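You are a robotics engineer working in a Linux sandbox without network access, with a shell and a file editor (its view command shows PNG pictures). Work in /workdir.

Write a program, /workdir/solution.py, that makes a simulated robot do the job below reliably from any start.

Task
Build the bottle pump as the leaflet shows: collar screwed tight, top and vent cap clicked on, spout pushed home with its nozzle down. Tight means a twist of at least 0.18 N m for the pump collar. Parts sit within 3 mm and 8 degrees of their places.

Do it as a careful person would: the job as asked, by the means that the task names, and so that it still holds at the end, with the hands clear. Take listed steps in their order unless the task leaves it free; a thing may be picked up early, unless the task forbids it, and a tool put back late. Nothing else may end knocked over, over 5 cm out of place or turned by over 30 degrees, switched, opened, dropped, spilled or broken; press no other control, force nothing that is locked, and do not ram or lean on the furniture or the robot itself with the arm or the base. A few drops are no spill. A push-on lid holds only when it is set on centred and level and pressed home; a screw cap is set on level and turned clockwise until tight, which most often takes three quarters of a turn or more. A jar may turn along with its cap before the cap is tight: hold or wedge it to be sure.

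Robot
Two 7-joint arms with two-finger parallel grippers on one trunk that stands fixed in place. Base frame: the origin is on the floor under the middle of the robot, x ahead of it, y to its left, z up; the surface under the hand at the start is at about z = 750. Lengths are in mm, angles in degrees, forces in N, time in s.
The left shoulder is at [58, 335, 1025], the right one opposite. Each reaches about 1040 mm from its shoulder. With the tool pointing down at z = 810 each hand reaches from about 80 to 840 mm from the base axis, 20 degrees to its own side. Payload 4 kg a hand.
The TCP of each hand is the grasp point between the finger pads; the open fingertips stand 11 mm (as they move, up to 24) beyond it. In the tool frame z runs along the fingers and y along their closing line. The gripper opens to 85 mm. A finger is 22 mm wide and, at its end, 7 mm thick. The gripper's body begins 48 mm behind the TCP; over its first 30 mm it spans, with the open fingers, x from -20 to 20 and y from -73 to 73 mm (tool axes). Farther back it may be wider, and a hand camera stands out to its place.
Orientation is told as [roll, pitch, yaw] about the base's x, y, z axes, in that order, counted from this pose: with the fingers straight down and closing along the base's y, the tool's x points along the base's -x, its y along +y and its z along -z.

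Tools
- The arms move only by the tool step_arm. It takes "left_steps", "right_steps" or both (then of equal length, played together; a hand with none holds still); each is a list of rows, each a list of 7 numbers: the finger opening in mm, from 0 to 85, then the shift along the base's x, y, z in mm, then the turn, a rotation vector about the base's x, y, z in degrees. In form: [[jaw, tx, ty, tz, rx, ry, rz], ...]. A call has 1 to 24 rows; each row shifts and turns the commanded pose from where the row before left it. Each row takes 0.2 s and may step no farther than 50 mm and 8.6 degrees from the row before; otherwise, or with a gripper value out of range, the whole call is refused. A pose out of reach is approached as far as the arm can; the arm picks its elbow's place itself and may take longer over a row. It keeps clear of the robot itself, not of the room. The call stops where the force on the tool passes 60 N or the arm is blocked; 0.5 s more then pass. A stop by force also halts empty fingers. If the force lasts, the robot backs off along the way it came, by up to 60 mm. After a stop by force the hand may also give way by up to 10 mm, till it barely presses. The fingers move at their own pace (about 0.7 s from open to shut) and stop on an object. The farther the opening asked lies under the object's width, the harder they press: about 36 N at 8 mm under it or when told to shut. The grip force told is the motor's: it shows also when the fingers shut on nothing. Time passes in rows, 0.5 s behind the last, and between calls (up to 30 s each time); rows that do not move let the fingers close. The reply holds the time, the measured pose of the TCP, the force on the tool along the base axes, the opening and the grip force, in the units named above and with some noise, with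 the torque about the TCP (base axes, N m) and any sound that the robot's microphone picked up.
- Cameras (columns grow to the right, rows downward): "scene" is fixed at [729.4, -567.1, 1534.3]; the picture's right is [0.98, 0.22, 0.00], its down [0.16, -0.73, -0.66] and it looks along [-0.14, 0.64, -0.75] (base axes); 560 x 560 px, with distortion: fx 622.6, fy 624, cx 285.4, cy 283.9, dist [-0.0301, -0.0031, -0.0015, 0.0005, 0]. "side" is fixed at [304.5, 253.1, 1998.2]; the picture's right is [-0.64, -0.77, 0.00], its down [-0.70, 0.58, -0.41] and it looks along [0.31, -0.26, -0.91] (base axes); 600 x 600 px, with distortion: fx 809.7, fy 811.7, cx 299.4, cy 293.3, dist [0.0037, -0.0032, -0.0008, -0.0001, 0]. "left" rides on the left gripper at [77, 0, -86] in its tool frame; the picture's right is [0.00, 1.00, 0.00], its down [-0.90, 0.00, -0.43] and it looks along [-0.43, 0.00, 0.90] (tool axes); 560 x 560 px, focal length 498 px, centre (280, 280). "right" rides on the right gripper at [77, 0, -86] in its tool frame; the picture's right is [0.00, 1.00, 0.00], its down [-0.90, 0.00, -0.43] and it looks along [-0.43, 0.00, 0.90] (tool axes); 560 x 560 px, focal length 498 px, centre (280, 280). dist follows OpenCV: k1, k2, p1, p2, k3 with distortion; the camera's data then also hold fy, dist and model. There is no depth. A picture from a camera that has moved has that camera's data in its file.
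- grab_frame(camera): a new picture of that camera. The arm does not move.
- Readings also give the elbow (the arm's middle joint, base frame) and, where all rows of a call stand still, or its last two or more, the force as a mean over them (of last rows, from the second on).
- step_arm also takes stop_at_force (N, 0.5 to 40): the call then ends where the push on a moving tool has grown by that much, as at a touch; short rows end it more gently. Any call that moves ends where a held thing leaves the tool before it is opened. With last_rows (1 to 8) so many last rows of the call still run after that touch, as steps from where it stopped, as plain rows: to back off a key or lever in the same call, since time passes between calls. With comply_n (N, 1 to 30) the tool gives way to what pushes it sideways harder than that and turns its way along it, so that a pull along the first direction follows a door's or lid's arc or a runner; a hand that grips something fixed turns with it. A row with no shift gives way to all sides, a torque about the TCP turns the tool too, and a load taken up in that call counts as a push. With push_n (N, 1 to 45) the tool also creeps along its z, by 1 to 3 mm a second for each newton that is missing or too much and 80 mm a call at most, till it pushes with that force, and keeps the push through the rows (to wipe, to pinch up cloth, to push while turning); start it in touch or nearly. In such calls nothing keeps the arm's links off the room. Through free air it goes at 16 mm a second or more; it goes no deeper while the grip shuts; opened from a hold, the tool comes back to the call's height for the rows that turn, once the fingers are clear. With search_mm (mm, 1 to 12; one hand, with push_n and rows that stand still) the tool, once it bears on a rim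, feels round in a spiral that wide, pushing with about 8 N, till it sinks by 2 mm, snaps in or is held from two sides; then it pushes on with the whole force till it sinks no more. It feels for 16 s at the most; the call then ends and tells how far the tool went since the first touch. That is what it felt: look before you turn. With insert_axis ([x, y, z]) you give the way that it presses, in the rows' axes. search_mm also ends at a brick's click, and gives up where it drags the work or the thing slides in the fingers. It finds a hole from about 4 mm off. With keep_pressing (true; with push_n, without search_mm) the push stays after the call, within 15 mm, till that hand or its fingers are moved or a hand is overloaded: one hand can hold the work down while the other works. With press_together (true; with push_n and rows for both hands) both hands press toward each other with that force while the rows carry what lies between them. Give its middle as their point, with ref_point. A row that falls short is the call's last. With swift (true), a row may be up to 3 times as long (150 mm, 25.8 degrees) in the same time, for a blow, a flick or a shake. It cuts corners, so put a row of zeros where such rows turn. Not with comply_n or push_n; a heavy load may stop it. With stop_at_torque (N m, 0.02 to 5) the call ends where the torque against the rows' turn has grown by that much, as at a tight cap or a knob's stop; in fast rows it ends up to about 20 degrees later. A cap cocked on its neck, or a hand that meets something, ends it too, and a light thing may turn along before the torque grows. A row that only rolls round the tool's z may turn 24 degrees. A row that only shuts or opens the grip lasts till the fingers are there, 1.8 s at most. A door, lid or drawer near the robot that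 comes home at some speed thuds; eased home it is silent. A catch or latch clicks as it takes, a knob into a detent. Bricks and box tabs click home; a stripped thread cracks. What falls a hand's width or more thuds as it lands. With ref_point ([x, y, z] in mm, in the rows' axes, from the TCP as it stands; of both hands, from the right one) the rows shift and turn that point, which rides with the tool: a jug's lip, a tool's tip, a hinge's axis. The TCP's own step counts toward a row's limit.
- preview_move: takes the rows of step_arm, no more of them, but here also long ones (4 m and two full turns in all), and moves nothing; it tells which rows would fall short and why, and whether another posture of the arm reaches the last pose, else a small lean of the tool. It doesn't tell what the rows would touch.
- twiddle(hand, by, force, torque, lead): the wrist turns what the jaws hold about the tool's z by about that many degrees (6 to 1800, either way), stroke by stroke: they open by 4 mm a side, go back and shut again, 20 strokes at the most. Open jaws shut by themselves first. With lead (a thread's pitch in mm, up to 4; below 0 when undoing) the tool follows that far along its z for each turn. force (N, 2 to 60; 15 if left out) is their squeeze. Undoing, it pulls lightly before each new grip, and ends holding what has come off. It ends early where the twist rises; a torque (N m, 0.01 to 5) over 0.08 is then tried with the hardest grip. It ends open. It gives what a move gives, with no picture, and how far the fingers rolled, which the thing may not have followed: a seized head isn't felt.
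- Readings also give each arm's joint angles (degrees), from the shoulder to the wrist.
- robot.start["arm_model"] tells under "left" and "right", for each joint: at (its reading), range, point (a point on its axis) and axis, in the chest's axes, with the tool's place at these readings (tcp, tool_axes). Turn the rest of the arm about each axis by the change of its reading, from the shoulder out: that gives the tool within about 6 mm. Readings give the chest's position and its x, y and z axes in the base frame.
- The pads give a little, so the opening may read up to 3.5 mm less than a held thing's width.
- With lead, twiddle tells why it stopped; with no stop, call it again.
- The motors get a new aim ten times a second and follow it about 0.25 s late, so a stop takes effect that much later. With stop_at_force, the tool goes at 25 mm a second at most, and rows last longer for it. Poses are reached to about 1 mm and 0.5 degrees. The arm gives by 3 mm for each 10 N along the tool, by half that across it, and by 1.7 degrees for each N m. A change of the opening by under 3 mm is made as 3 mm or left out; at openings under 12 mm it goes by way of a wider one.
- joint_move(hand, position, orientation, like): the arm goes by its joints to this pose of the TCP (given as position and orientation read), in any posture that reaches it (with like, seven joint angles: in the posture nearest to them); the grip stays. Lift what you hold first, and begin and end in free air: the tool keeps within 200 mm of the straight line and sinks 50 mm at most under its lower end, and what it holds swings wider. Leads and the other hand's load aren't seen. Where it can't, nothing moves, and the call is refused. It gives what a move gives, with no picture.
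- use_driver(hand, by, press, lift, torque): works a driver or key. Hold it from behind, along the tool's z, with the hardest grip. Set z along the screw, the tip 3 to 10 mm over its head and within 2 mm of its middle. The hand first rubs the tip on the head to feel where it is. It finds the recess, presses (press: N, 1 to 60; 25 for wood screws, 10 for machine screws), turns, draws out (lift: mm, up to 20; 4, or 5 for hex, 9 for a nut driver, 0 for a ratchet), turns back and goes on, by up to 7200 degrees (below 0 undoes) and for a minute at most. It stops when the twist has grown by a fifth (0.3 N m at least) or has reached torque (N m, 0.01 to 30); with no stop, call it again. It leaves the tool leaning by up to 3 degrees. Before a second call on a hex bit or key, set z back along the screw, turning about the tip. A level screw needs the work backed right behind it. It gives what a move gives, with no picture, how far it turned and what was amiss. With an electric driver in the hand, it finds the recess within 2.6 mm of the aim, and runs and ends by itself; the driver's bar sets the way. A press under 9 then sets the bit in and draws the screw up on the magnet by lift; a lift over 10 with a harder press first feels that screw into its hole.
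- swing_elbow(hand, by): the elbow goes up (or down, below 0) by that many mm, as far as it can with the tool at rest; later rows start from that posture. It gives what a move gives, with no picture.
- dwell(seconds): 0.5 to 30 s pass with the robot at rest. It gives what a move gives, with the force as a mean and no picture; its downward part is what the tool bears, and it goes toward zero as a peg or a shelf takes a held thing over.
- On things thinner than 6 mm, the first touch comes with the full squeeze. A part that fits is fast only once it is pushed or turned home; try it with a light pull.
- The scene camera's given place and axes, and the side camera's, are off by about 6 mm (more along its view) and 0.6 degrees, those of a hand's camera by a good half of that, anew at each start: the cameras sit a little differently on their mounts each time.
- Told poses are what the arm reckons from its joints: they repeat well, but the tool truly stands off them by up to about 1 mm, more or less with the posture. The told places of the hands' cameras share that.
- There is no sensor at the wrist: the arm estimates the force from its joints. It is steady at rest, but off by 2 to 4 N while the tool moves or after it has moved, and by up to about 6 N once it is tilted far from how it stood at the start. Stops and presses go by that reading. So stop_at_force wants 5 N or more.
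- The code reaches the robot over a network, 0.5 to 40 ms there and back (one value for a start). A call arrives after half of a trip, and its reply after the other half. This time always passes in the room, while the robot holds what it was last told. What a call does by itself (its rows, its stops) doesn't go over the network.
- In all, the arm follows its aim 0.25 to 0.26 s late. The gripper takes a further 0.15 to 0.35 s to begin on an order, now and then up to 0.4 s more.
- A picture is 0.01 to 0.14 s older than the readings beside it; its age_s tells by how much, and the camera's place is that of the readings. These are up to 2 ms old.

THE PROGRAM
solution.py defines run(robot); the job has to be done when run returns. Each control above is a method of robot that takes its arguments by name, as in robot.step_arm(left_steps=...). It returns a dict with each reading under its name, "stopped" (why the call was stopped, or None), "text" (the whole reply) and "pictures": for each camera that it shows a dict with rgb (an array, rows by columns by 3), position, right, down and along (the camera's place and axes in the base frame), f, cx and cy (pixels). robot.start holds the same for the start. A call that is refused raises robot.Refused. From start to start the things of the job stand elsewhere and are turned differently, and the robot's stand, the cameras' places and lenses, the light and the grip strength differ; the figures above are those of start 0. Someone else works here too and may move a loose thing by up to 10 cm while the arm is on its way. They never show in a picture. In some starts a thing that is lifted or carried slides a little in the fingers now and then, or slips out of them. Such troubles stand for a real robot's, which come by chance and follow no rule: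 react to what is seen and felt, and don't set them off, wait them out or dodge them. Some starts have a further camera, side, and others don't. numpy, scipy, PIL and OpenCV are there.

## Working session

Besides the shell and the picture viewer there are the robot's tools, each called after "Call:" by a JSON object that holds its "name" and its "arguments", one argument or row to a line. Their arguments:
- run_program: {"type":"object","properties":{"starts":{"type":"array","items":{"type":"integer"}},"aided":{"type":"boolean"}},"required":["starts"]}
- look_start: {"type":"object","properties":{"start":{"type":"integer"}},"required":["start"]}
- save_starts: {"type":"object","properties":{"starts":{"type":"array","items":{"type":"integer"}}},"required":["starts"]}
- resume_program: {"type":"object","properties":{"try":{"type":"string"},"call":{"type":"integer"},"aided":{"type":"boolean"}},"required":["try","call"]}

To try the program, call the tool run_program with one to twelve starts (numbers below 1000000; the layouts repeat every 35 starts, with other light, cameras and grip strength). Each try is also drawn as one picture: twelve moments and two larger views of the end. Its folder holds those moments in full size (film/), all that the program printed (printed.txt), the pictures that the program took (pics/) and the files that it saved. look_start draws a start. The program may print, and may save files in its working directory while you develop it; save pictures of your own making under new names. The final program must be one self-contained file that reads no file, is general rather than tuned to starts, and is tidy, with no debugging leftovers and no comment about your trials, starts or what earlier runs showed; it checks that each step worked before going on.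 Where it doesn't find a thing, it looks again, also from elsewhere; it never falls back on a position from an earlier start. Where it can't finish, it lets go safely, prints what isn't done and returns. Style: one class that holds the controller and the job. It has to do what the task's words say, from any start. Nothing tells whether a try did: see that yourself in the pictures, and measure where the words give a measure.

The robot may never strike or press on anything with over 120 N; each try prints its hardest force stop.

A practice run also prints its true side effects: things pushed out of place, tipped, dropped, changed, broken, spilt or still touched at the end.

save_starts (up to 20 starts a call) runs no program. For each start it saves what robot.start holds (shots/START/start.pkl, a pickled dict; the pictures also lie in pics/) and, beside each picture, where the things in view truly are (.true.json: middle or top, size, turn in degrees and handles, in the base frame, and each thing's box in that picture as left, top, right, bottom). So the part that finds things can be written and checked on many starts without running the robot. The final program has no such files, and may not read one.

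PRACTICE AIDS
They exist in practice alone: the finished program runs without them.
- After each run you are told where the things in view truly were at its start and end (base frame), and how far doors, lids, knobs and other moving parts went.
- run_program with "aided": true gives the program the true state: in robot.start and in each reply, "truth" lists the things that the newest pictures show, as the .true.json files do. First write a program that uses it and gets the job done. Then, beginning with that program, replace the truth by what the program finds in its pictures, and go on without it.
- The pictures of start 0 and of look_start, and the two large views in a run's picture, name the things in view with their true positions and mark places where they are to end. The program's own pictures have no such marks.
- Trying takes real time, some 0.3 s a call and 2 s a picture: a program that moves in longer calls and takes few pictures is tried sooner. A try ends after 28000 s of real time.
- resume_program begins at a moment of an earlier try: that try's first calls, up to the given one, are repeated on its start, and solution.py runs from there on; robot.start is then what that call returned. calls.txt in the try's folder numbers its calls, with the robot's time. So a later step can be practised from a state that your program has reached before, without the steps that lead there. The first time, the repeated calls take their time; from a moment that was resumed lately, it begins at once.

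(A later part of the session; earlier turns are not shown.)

Call:
{"name": "run_program", "arguments": {
  "starts": [21007,42001,49003,56006,63007,77009,84011,91014,98017,112022,119029,126032],
  "aided": false
}}

```text
start 21007: the program ran to its end; ended at 942 s after 660 calls; force stops 0; side effects: none; picture: runs/076_start21007/film.png
truly, at the start (base frame, mm): pump body middle [551.0, 71.0, 801.0], turned -95.0 degrees; pump valve middle [567.0, 145.0, 771.0], turned 47.0 degrees; pump spring middle [595.0, 224.0, 775.0], turned -136.0 degrees; spring cap middle [685.0, 61.0, 764.0], turned -132.0 degrees; pump bellows middle [656.0, 0.0, 784.0], turned 80.0 degrees; pump spout middle [636.0, 189.0, 764.0], turned -27.0 degrees; vent cap middle [506.0, 363.0, 759.0], turned 43.0 degrees; pump collar middle [606.0, -78.0, 764.0], turned -38.0 degrees; pump top middle [513.0, -28.0, 767.0], turned 109.0 degrees; pump kit tray middle [581.0, 67.0, 773.0], turned -95.0 degrees
truly, at the end (base frame, mm): pump body middle [375.0, 0.0, 796.0], turned 83.0 degrees; pump valve middle [376.0, 2.0, 844.0], turned 10.0 degrees; pump spring middle [376.0, 2.0, 848.0], turned -108.0 degrees; spring cap middle [376.0, 2.0, 870.0], turned -107.0 degrees; pump bellows middle [376.0, 2.0, 863.0], turned 63.0 degrees; pump spout middle [385.0, 81.0, 794.0], turned 83.0 degrees; vent cap middle [370.0, -42.0, 817.0], turned 78.0 degrees; pump collar middle [376.0, 2.0, 840.0], turned -68.0 degrees; pump top middle [376.0, 2.0, 896.0], turned 105.0 degrees
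The collar bears a twist of 0.69 N m.
The pump is built.

start 42001: the program ran to its end; ended at 1023 s after 709 calls; force stops 0; side effects: none; picture: runs/076_start42001/film.png
truly, at the start (base frame, mm): pump body middle [512.0, 103.0, 801.0], turned 173.0 degrees; pump valve middle [531.0, 298.0, 771.0], turned 5.0 degrees; pump spring middle [675.0, 125.0, 775.0], turned 82.0 degrees; spring cap middle [573.0, 222.0, 763.0], turned -107.0 degrees; pump bellows middle [680.0, 61.0, 784.0], turned -152.0 degrees; pump spout middle [658.0, 220.0, 781.0], turned -90.0 degrees; vent cap middle [584.0, 293.0, 764.0], turned -133.0 degrees; pump collar middle [636.0, -99.0, 764.0], turned 97.0 degrees; pump top middle [560.0, -53.0, 767.0], turned 99.0 degrees; pump kit tray middle [588.0, 60.0, 773.0], turned -90.0 degrees; pump leaflet middle [830.0, 182.0, 883.0], turned -90.0 degrees
truly, at the end (base frame, mm): pump body middle [366.0, -1.0, 796.0], turned 82.0 degrees; pump valve middle [366.0, 0.0, 844.0], turned -42.0 degrees; pump spring middle [366.0, 0.0, 848.0], turned 60.0 degrees; spring cap middle [367.0, 0.0, 870.0], turned -154.0 degrees; pump bellows middle [366.0, 0.0, 863.0], turned -170.0 degrees; pump spout middle [377.0, 79.0, 794.0], turned 83.0 degrees; vent cap middle [360.0, -43.0, 817.0], turned 11.0 degrees; pump collar middle [366.0, 0.0, 840.0], turned 70.0 degrees; pump top middle [366.0, 0.0, 896.0], turned 94.0 degrees
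The collar bears a twist of 0.61 N m.
The pump is built.

start 49003: the program ran to its end; ended at 970 s after 707 calls; force stops 0; side effects: none; picture: runs/076_start49003/film.png
truly, at the start (base frame, mm): pump body middle [551.0, 54.0, 801.0], turned -166.0 degrees; pump valve middle [454.0, 202.0, 766.0], turned -110.0 degrees; pump spring middle [644.0, 43.0, 775.0], turned 157.0 degrees; spring cap middle [731.0, 90.0, 758.0], turned -44.0 degrees; pump bellows middle [658.0, -40.0, 784.0], turned -90.0 degrees; pump spout middle [689.0, 169.0, 768.0], turned 172.0 degrees; vent cap middle [459.0, -25.0, 759.0], turned -69.0 degrees; pump collar middle [634.0, -124.0, 764.0], turned 87.0 degrees; pump top middle [507.0, -105.0, 767.0], turned -87.0 degrees; pump kit tray middle [588.0, 60.0, 773.0], turned -90.0 degrees
truly, at the end (base frame, mm): pump body middle [380.0, 0.0, 796.0], turned 83.0 degrees; pump valve middle [381.0, 2.0, 844.0], turned -152.0 degrees; pump spring middle [381.0, 1.0, 848.0], turned 143.0 degrees; spring cap middle [381.0, 1.0, 870.0], turned -82.0 degrees; pump bellows middle [381.0, 1.0, 863.0], turned -79.0 degrees; pump spout middle [389.0, 81.0, 794.0], turned 83.0 degrees; vent cap middle [375.0, -42.0, 817.0], turned 15.0 degrees; pump collar middle [380.0, 2.0, 840.0], turned 109.0 degrees; pump top middle [381.0, 1.0, 896.0], turned -102.0 degrees
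The collar bears a twist of 0.42 N m.
The pump is built.

start 56006: the program ran to its end; ended at 1022 s after 736 calls; force stops 0; side effects: none; picture: runs/076_start56006/film.png
truly, at the start (base frame, mm): pump body middle [544.0, -17.0, 801.0], turned -166.0 degrees; pump valve middle [662.0, 275.0, 771.0], turned 56.0 degrees; pump spring middle [676.0, 213.0, 775.0], turned -157.0 degrees; spring cap middle [607.0, 210.0, 763.0], turned -72.0 degrees; pump bellows middle [598.0, -103.0, 784.0], turned -88.0 degrees; pump spout middle [659.0, 89.0, 769.0], turned -50.0 degrees; vent cap middle [521.0, 55.0, 764.0], turned 69.0 degrees; pump collar middle [658.0, -182.0, 764.0], turned 21.0 degrees; pump top middle [552.0, -181.0, 767.0], turned -46.0 degrees; pump kit tray middle [579.0, 29.0, 773.0], turned -90.0 degrees
truly, at the end (base frame, mm): pump body middle [372.0, -3.0, 796.0], turned 81.0 degrees; pump valve middle [372.0, -1.0, 844.0], turned 6.0 degrees; pump spring middle [373.0, -2.0, 848.0], turned 166.0 degrees; spring cap middle [372.0, -2.0, 870.0], turned -88.0 degrees; pump bellows middle [372.0, -1.0, 863.0], turned -98.0 degrees; pump spout middle [384.0, 77.0, 794.0], turned 82.0 degrees; vent cap middle [366.0, -45.0, 817.0], turned -177.0 degrees; pump collar middle [373.0, -2.0, 840.0], turned 43.0 degrees; pump top middle [372.0, -1.0, 896.0], turned -16.0 degrees
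Trying again because the spring cap has left the fingers.
The collar bears a twist of 0.32 N m.
The pump is built.

start 63007: the program ran to its end; ended at 944 s after 657 calls; force stops 0; side effects: none; picture: runs/076_start63007/film.png
truly, at the start (base frame, mm): pump body middle [551.0, 71.0, 801.0], turned -95.0 degrees; pump valve middle [567.0, 145.0, 771.0], turned 47.0 degrees; pump spring middle [595.0, 224.0, 775.0], turned -136.0 degrees; spring cap middle [685.0, 62.0, 764.0], turned -132.0 degrees; pump bellows middle [656.0, 1.0, 784.0], turned 80.0 degrees; pump spout middle [636.0, 189.0, 764.0], turned -27.0 degrees; vent cap middle [506.0, 363.0, 759.0], turned 43.0 degrees; pump collar middle [606.0, -78.0, 764.0], turned -38.0 degrees; pump top middle [513.0, -28.0, 767.0], turned 109.0 degrees; pump kit tray middle [581.0, 67.0, 773.0], turned -95.0 degrees
truly, at the end (base frame, mm): pump body middle [375.0, 0.0, 796.0], turned 84.0 degrees; pump valve middle [375.0, 2.0, 844.0], turned 12.0 degrees; pump spring middle [375.0, 2.0, 848.0], turned 145.0 degrees; spring cap middle [375.0, 2.0, 870.0], turned -115.0 degrees; pump bellows middle [376.0, 2.0, 863.0], turned 63.0 degrees; pump spout middle [383.0, 81.0, 794.0], turned 84.0 degrees; vent cap middle [371.0, -42.0, 817.0], turned 78.0 degrees; pump collar middle [375.0, 2.0, 840.0], turned -67.0 degrees; pump top middle [376.0, 2.0, 896.0], turned 106.0 degrees
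The collar bears a twist of 0.53 N m.
The pump is built.

start 77009: the program ran to its end; ended at 1135 s after 803 calls; force stops 0; side effects: none; picture: runs/076_start77009/film.png
truly, at the start (base frame, mm): pump body middle [617.0, 4.0, 801.0], turned -19.0 degrees; pump valve middle [635.0, 197.0, 771.0], turned -62.0 degrees; pump spring middle [679.0, -95.0, 775.0], turned 17.0 degrees; spring cap middle [836.0, 159.0, 758.0], turned -40.0 degrees; pump bellows middle [736.0, 37.0, 784.0], turned 56.0 degrees; pump spout middle [754.0, 163.0, 781.0], turned -89.0 degrees; vent cap middle [615.0, 93.0, 764.0], turned -126.0 degrees; pump collar middle [710.0, -196.0, 764.0], turned 28.0 degrees; pump top middle [603.0, -138.0, 767.0], turned 52.0 degrees; pump kit tray middle [685.0, 2.0, 773.0], turned -89.0 degrees
truly, at the end (base frame, mm): pump body middle [433.0, 3.0, 796.0], turned 83.0 degrees; pump valve middle [432.0, 4.0, 844.0], turned -93.0 degrees; pump spring middle [432.0, 4.0, 848.0], turned 40.0 degrees; spring cap middle [433.0, 4.0, 870.0], turned -66.0 degrees; pump bellows middle [432.0, 4.0, 863.0], turned 37.0 degrees; pump spout middle [442.0, 83.0, 794.0], turned 83.0 degrees; vent cap middle [428.0, -40.0, 817.0], turned -11.0 degrees; pump collar middle [433.0, 4.0, 840.0], turned 38.0 degrees; pump top middle [432.0, 4.0, 896.0], turned 76.0 degrees
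Trying again because the spring cap has left the fingers.
The collar bears a twist of 0.28 N m.
Trying again because the spout has left the fingers.
The pump is built.

start 84011: the program ran to its end; ended at 877 s after 641 calls; force stops 0; side effects: none; picture: runs/076_start84011/film.png
truly, at the start (base frame, mm): pump body middle [559.0, -41.0, 801.0], turned 104.0 degrees; pump valve middle [605.0, 207.0, 771.0], turned 87.0 degrees; pump spring middle [631.0, 54.0, 775.0], turned -90.0 degrees; spring cap middle [789.0, 5.0, 758.0], turned 161.0 degrees; pump bellows middle [712.0, 19.0, 784.0], turned -180.0 degrees; pump spout middle [708.0, 120.0, 781.0], turned -90.0 degrees; vent cap middle [538.0, -131.0, 764.0], turned 164.0 degrees; pump collar middle [703.0, -192.0, 764.0], turned 67.0 degrees; pump top middle [575.0, -205.0, 767.0], turned -13.0 degrees; pump kit tray middle [638.0, -40.0, 773.0], turned -90.0 degrees
truly, at the end (base frame, mm): pump body middle [435.0, -1.0, 796.0], turned 85.0 degrees; pump valve middle [435.0, 1.0, 844.0], turned 63.0 degrees; pump spring middle [435.0, 1.0, 848.0], turned -101.0 degrees; spring cap middle [435.0, 1.0, 870.0], turned 158.0 degrees; pump bellows middle [435.0, 1.0, 863.0], turned 162.0 degrees; pump spout middle [442.0, 80.0, 794.0], turned 85.0 degrees; vent cap middle [431.0, -43.0, 817.0], turned -110.0 degrees; pump collar middle [435.0, 1.0, 840.0], turned 81.0 degrees; pump top middle [435.0, 1.0, 896.0], turned 12.0 degrees
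The collar bears a twist of 0.50 N m.
The pump is built.

start 91014: the program ran to its end; ended at 1075 s after 737 calls; force stops 0; side effects: none; picture: runs/076_start91014/film.png
truly, at the start (base frame, mm): pump body middle [562.0, 203.0, 801.0], turned 29.0 degrees; pump valve middle [601.0, 315.0, 771.0], turned 1.0 degrees; pump spring middle [652.0, 299.0, 775.0], turned 149.0 degrees; spring cap middle [760.0, 244.0, 761.0], turned -44.0 degrees; pump bellows middle [672.0, 51.0, 784.0], turned 77.0 degrees; pump spout middle [774.0, 123.0, 759.0], turned -106.0 degrees; vent cap middle [578.0, 369.0, 764.0], turned 134.0 degrees; pump collar middle [682.0, -32.0, 764.0], turned -91.0 degrees; pump top middle [553.0, 89.0, 767.0], turned -88.0 degrees; pump kit tray middle [626.0, 174.0, 773.0], turned -91.0 degrees
truly, at the end (base frame, mm): pump body middle [409.0, -3.0, 796.0], turned 81.0 degrees; pump valve middle [410.0, -2.0, 844.0], turned -45.0 degrees; pump spring middle [410.0, -3.0, 848.0], turned 105.0 degrees; spring cap middle [410.0, -2.0, 870.0], turned 0.0 degrees; pump bellows middle [409.0, -2.0, 863.0], turned 47.0 degrees; pump spout middle [422.0, 77.0, 794.0], turned 81.0 degrees; vent cap middle [403.0, -45.0, 817.0], turned -112.0 degrees; pump collar middle [410.0, -1.0, 840.0], turned -93.0 degrees; pump top middle [409.0, -2.0, 896.0], turned -98.0 degrees; pump kit tray middle [626.0, 174.0, 773.0], turned -91.0 degrees
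The collar bears a twist of 0.53 N m.
The pump is built.

start 98017: the program ran to its end; ended at 1020 s after 737 calls; force stops 0; side effects: none; picture: runs/076_start98017/film.png
truly, at the start (base frame, mm): pump body middle [571.0, 75.0, 801.0], turned 105.0 degrees; pump valve middle [574.0, 276.0, 771.0], turned -134.0 degrees; pump spring middle [619.0, 313.0, 775.0], turned 6.0 degrees; spring cap middle [709.0, 29.0, 763.0], turned -116.0 degrees; pump bellows middle [782.0, 347.0, 781.0], turned -12.0 degrees; pump spout middle [708.0, 320.0, 781.0], turned -90.0 degrees; vent cap middle [534.0, 197.0, 764.0], turned 96.0 degrees; pump collar middle [722.0, 126.0, 764.0], turned -13.0 degrees; pump top middle [605.0, -53.0, 767.0], turned 50.0 degrees; pump kit tray middle [638.0, 160.0, 773.0], turned -90.0 degrees
truly, at the end (base frame, mm): pump body middle [432.0, -3.0, 796.0], turned 82.0 degrees; pump valve middle [432.0, -2.0, 844.0], turned 178.0 degrees; pump spring middle [432.0, -3.0, 848.0], turned -38.0 degrees; spring cap middle [432.0, -3.0, 870.0], turned -114.0 degrees; pump bellows middle [432.0, -2.0, 863.0], turned -61.0 degrees; pump spout middle [443.0, 77.0, 794.0], turned 82.0 degrees; vent cap middle [426.0, -45.0, 817.0], turned 118.0 degrees; pump collar middle [432.0, -2.0, 840.0], turned -48.0 degrees; pump top middle [432.0, -2.0, 896.0], turned 40.0 degrees; pump kit tray middle [638.0, 160.0, 773.0], turned -90.0 degrees
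Trying again because the vent cap has shifted in the fingers.
The collar bears a twist of 0.90 N m.
The pump is built.

start 112022: the program ran to its end; ended at 924 s after 689 calls; force stops 0; side effects: none; picture: runs/076_start112022/film.png
truly, at the start (base frame, mm): pump body middle [562.0, 57.0, 801.0], turned -16.0 degrees; pump valve middle [454.0, 129.0, 766.0], turned 143.0 degrees; pump spring middle [729.0, 120.0, 770.0], turned 174.0 degrees; spring cap middle [736.0, 272.0, 758.0], turned -19.0 degrees; pump bellows middle [574.0, 214.0, 784.0], turned -56.0 degrees; pump spout middle [538.0, 352.0, 764.0], turned 27.0 degrees; vent cap middle [483.0, 327.0, 764.0], turned 47.0 degrees; pump collar middle [648.0, -45.0, 764.0], turned -90.0 degrees; pump top middle [559.0, -40.0, 767.0], turned -81.0 degrees; pump kit tray middle [588.0, 160.0, 773.0], turned -90.0 degrees
truly, at the end (base frame, mm): pump body middle [372.0, -1.0, 796.0], turned 82.0 degrees; pump valve middle [372.0, 1.0, 844.0], turned 122.0 degrees; pump spring middle [372.0, 1.0, 848.0], turned 142.0 degrees; spring cap middle [372.0, 0.0, 870.0], turned -55.0 degrees; pump bellows middle [372.0, 0.0, 863.0], turned -94.0 degrees; pump spout middle [384.0, 80.0, 794.0], turned 82.0 degrees; vent cap middle [366.0, -43.0, 817.0], turned 159.0 degrees; pump collar middle [372.0, 1.0, 840.0], turned -118.0 degrees; pump top middle [372.0, 0.0, 896.0], turned -96.0 degrees; pump kit tray middle [588.0, 160.0, 773.0], turned -90.0 degrees
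The collar bears a twist of 0.53 N m.
The pump is built.

start 119029: the program ran to its end; ended at 959 s after 677 calls; force stops 0; side effects: none; picture: runs/076_start119029/film.png
truly, at the start (base frame, mm): pump body middle [642.0, 215.0, 801.0], turned -75.0 degrees; pump valve middle [640.0, 296.0, 771.0], turned -112.0 degrees; pump spring middle [747.0, 312.0, 775.0], turned -51.0 degrees; spring cap middle [736.0, 243.0, 763.0], turned -98.0 degrees; pump bellows middle [717.0, 37.0, 784.0], turned -78.0 degrees; pump spout middle [823.0, 181.0, 759.0], turned 84.0 degrees; vent cap middle [665.0, 380.0, 764.0], turned 102.0 degrees; pump collar middle [755.0, -67.0, 764.0], turned -119.0 degrees; pump top middle [656.0, -45.0, 767.0], turned -56.0 degrees
truly, at the end (base frame, mm): pump body middle [430.0, -2.0, 796.0], turned 84.0 degrees; pump valve middle [430.0, -1.0, 844.0], turned -157.0 degrees; pump spring middle [431.0, -1.0, 848.0], turned -142.0 degrees; spring cap middle [430.0, -2.0, 870.0], turned 179.0 degrees; pump bellows middle [430.0, -1.0, 863.0], turned -92.0 degrees; pump spout middle [438.0, 79.0, 794.0], turned 84.0 degrees; vent cap middle [425.0, -45.0, 817.0], turned 97.0 degrees; pump collar middle [430.0, -1.0, 840.0], turned -88.0 degrees; pump top middle [430.0, -1.0, 896.0], turned -55.0 degrees
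The collar bears a twist of 0.56 N m.
The pump is built.

start 126032: the program ran to its end; ended at 921 s after 670 calls; force stops 0; side effects: none; picture: runs/076_start126032/film.png
truly, at the start (base frame, mm): pump body middle [501.0, 68.0, 801.0], turned 177.0 degrees; pump valve middle [502.0, -11.0, 771.0], turned -93.0 degrees; pump spring middle [727.0, 34.0, 770.0], turned 25.0 degrees; spring cap middle [706.0, 187.0, 761.0], turned 114.0 degrees; pump bellows middle [632.0, 41.0, 784.0], turned -2.0 degrees; pump spout middle [538.0, 248.0, 772.0], turned 26.0 degrees; vent cap middle [470.0, -21.0, 764.0], turned 159.0 degrees; pump collar middle [667.0, -193.0, 764.0], turned -85.0 degrees; pump top middle [549.0, -90.0, 767.0], turned -159.0 degrees; pump kit tray middle [577.0, 16.0, 773.0], turned -89.0 degrees
truly, at the end (base frame, mm): pump body middle [367.0, -3.0, 796.0], turned 82.0 degrees; pump valve middle [367.0, -2.0, 844.0], turned -97.0 degrees; pump spring middle [368.0, -2.0, 848.0], turned 5.0 degrees; spring cap middle [367.0, -2.0, 870.0], turned 89.0 degrees; pump bellows middle [367.0, -2.0, 863.0], turned -21.0 degrees; pump spout middle [378.0, 78.0, 794.0], turned 82.0 degrees; vent cap middle [362.0, -45.0, 817.0], turned -119.0 degrees; pump collar middle [368.0, -2.0, 840.0], turned -64.0 degrees; pump top middle [367.0, -2.0, 896.0], turned -149.0 degrees
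The collar bears a twist of 0.71 N m.
The pump is built.
```

View /workdir/runs/076_start77009/film.png

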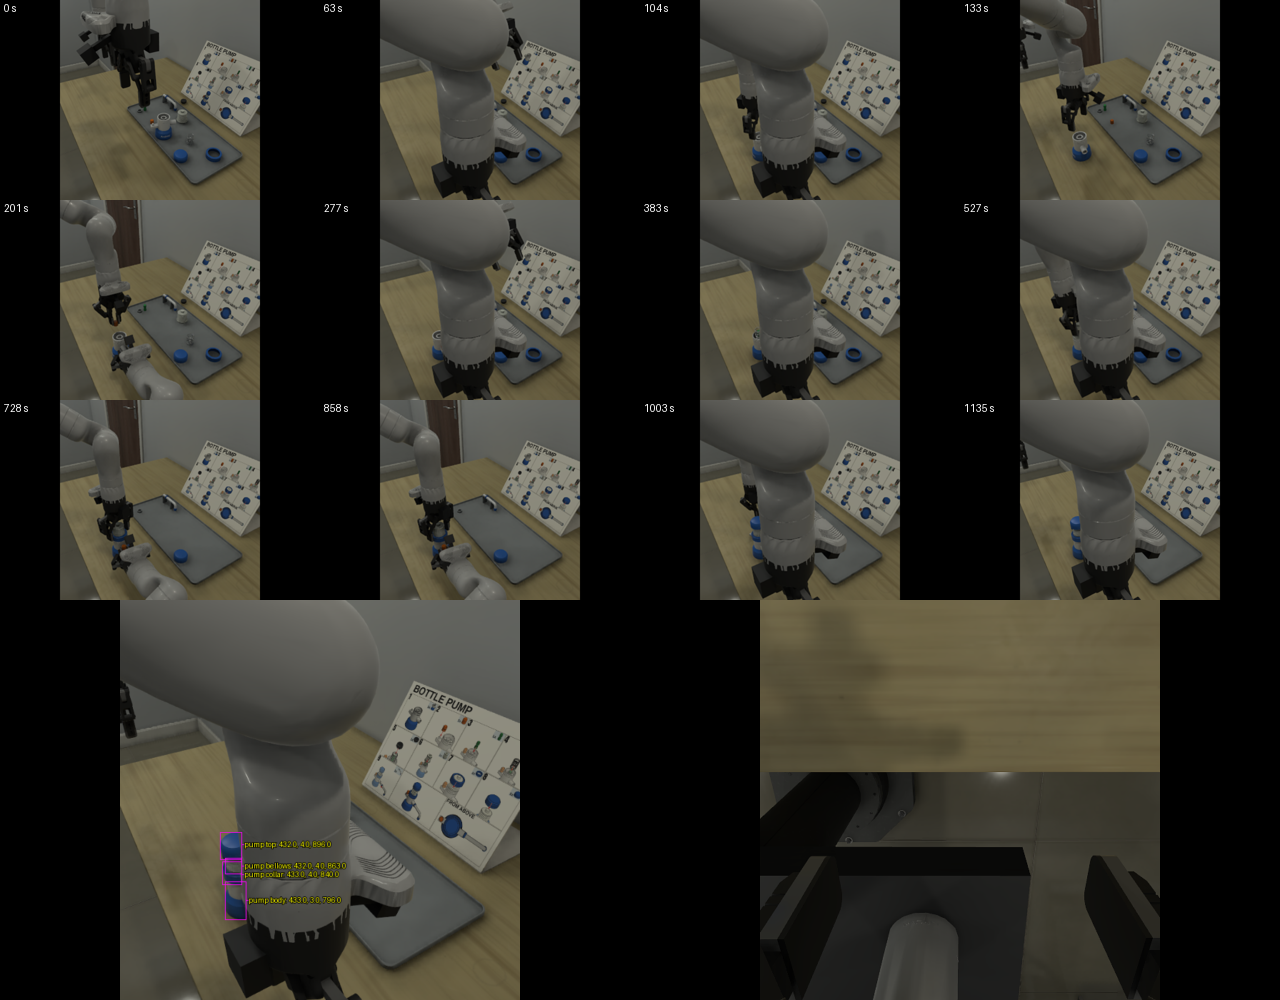

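```bash
cd /workdir && cmp solution.py runs/076_start126032/solution.py && echo same-as-tested; grep -c "^class " solution.py; grep -nE "note\(|pickle|open\(|truth|debug|TODO|imwrite|trial|start [0-9]" solution.py; grep -n "print(" solution.py; grep -n "#" solution.py | grep -v -- "----" | cut -c1-140; tail -4 solution.py; python3 - <<'E'
import cv2,numpy as np,os,glob
ims=[]
for r in sorted(glob.glob('runs/076_*')):
    n=sorted(f for f in os.listdir(r+'/pics') if f.endswith('.png'))[-1]
    im=np.clip(cv2.imread(r+'/pics/'+n)*1.3,0,255).astype(np.uint8)[40:540,170:390]
    ims.append(cv2.putText(im.copy(),r[14:],(3,18),0,.6,(0,0,255),2))
cv2.imwrite('/tmp/m.png',np.vstack([np.hstack(ims[:6]),np.hstack(ims[6:])]))
E
```

```text
same-as-tested
1
1723:                    print(f"The collar bears a twist of {felt.min():.2f} N m.")
1874:                print(f"Trying again because {trouble}.")
1895:                print(f"Stopped because {trouble}. Not done: {'; '.join(title for title, *_ in steps[k:])}.")
1898:            print("The pump is built.")
92:# A shape is a list of solids (turned profiles and boxes), each with its own frame and colour.
744:PLUG, HANGING = 25, 12  # the spout is home at the one depth, and droops at less than the other
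890:GIVE = 0.5       # mm per N of a press along the tool
891:OVERTRAVEL = 16  # how far past its seat a part is pushed if nothing resists
893:DISPLACED = 100  # how far someone else may move a part
908:        self.places = {}        # things on the table, in the base frame
909:        self.fitted = {}        # parts on the pump, in the body's frame
910:        self.clicked = set()    # parts that were heard to snap on
911:        self.missing = set()    # parts that are not where they were last seen
912:        self.doubtful = set()   # parts that a look in passing did not bear out
913:        self.strays = set()     # parts that have been missing, and may lie any way up
914:        self.load = None        # the part being carried: its hand, name and pose in the tool's frame
915:        self.steadying = False  # whether the right hand holds the pump
916:        self.choice = []        # the hand and pose chosen last
917:        self.unlucky = []       # choices that were followed by trouble


def run(robot):
    PumpBuilder(robot).build()
```

View /tmp/m.png

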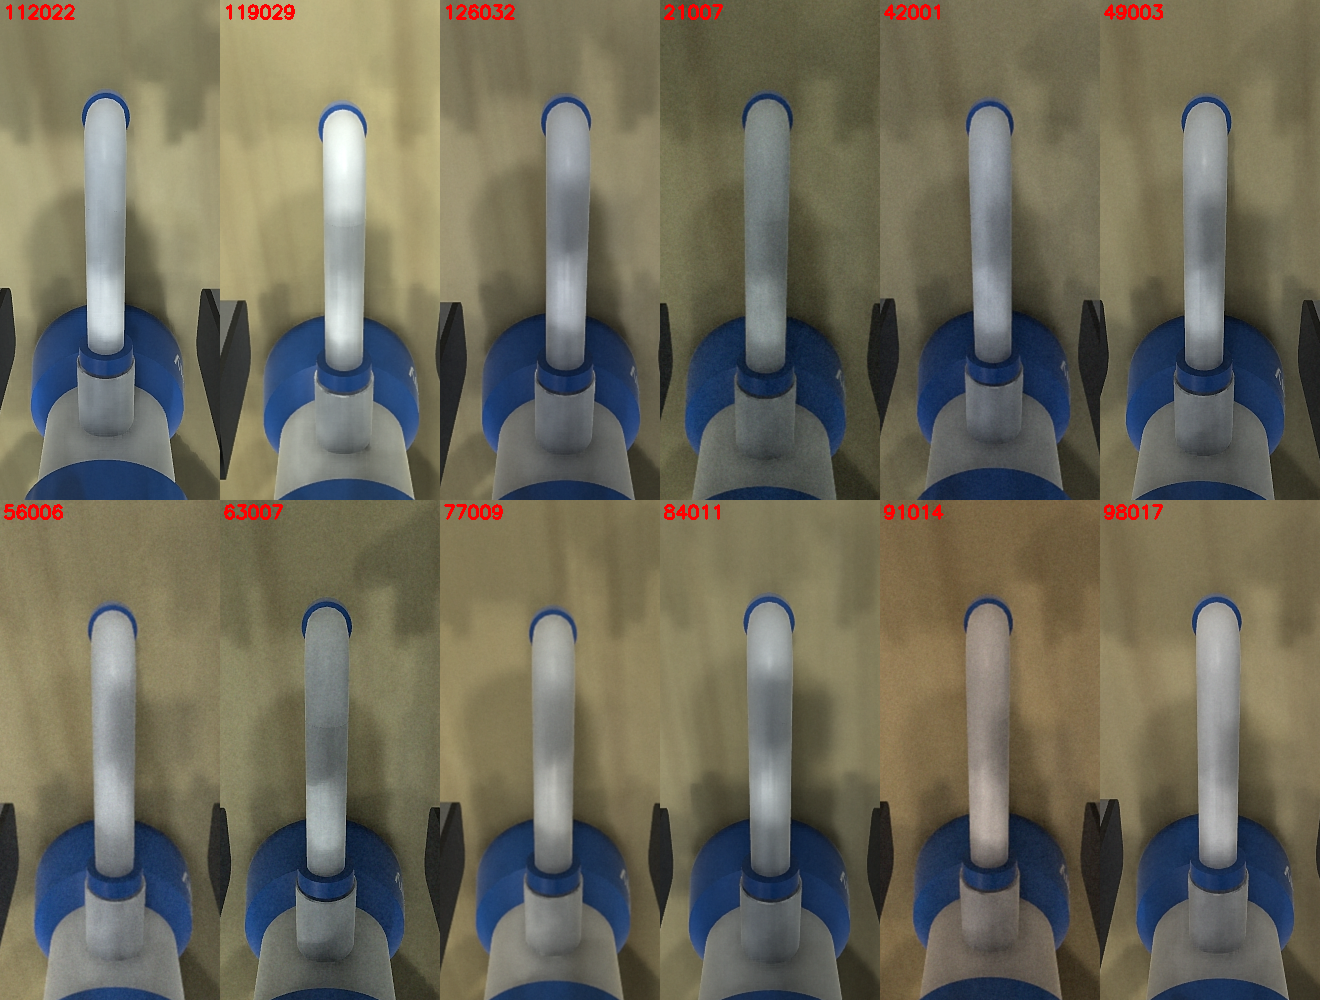

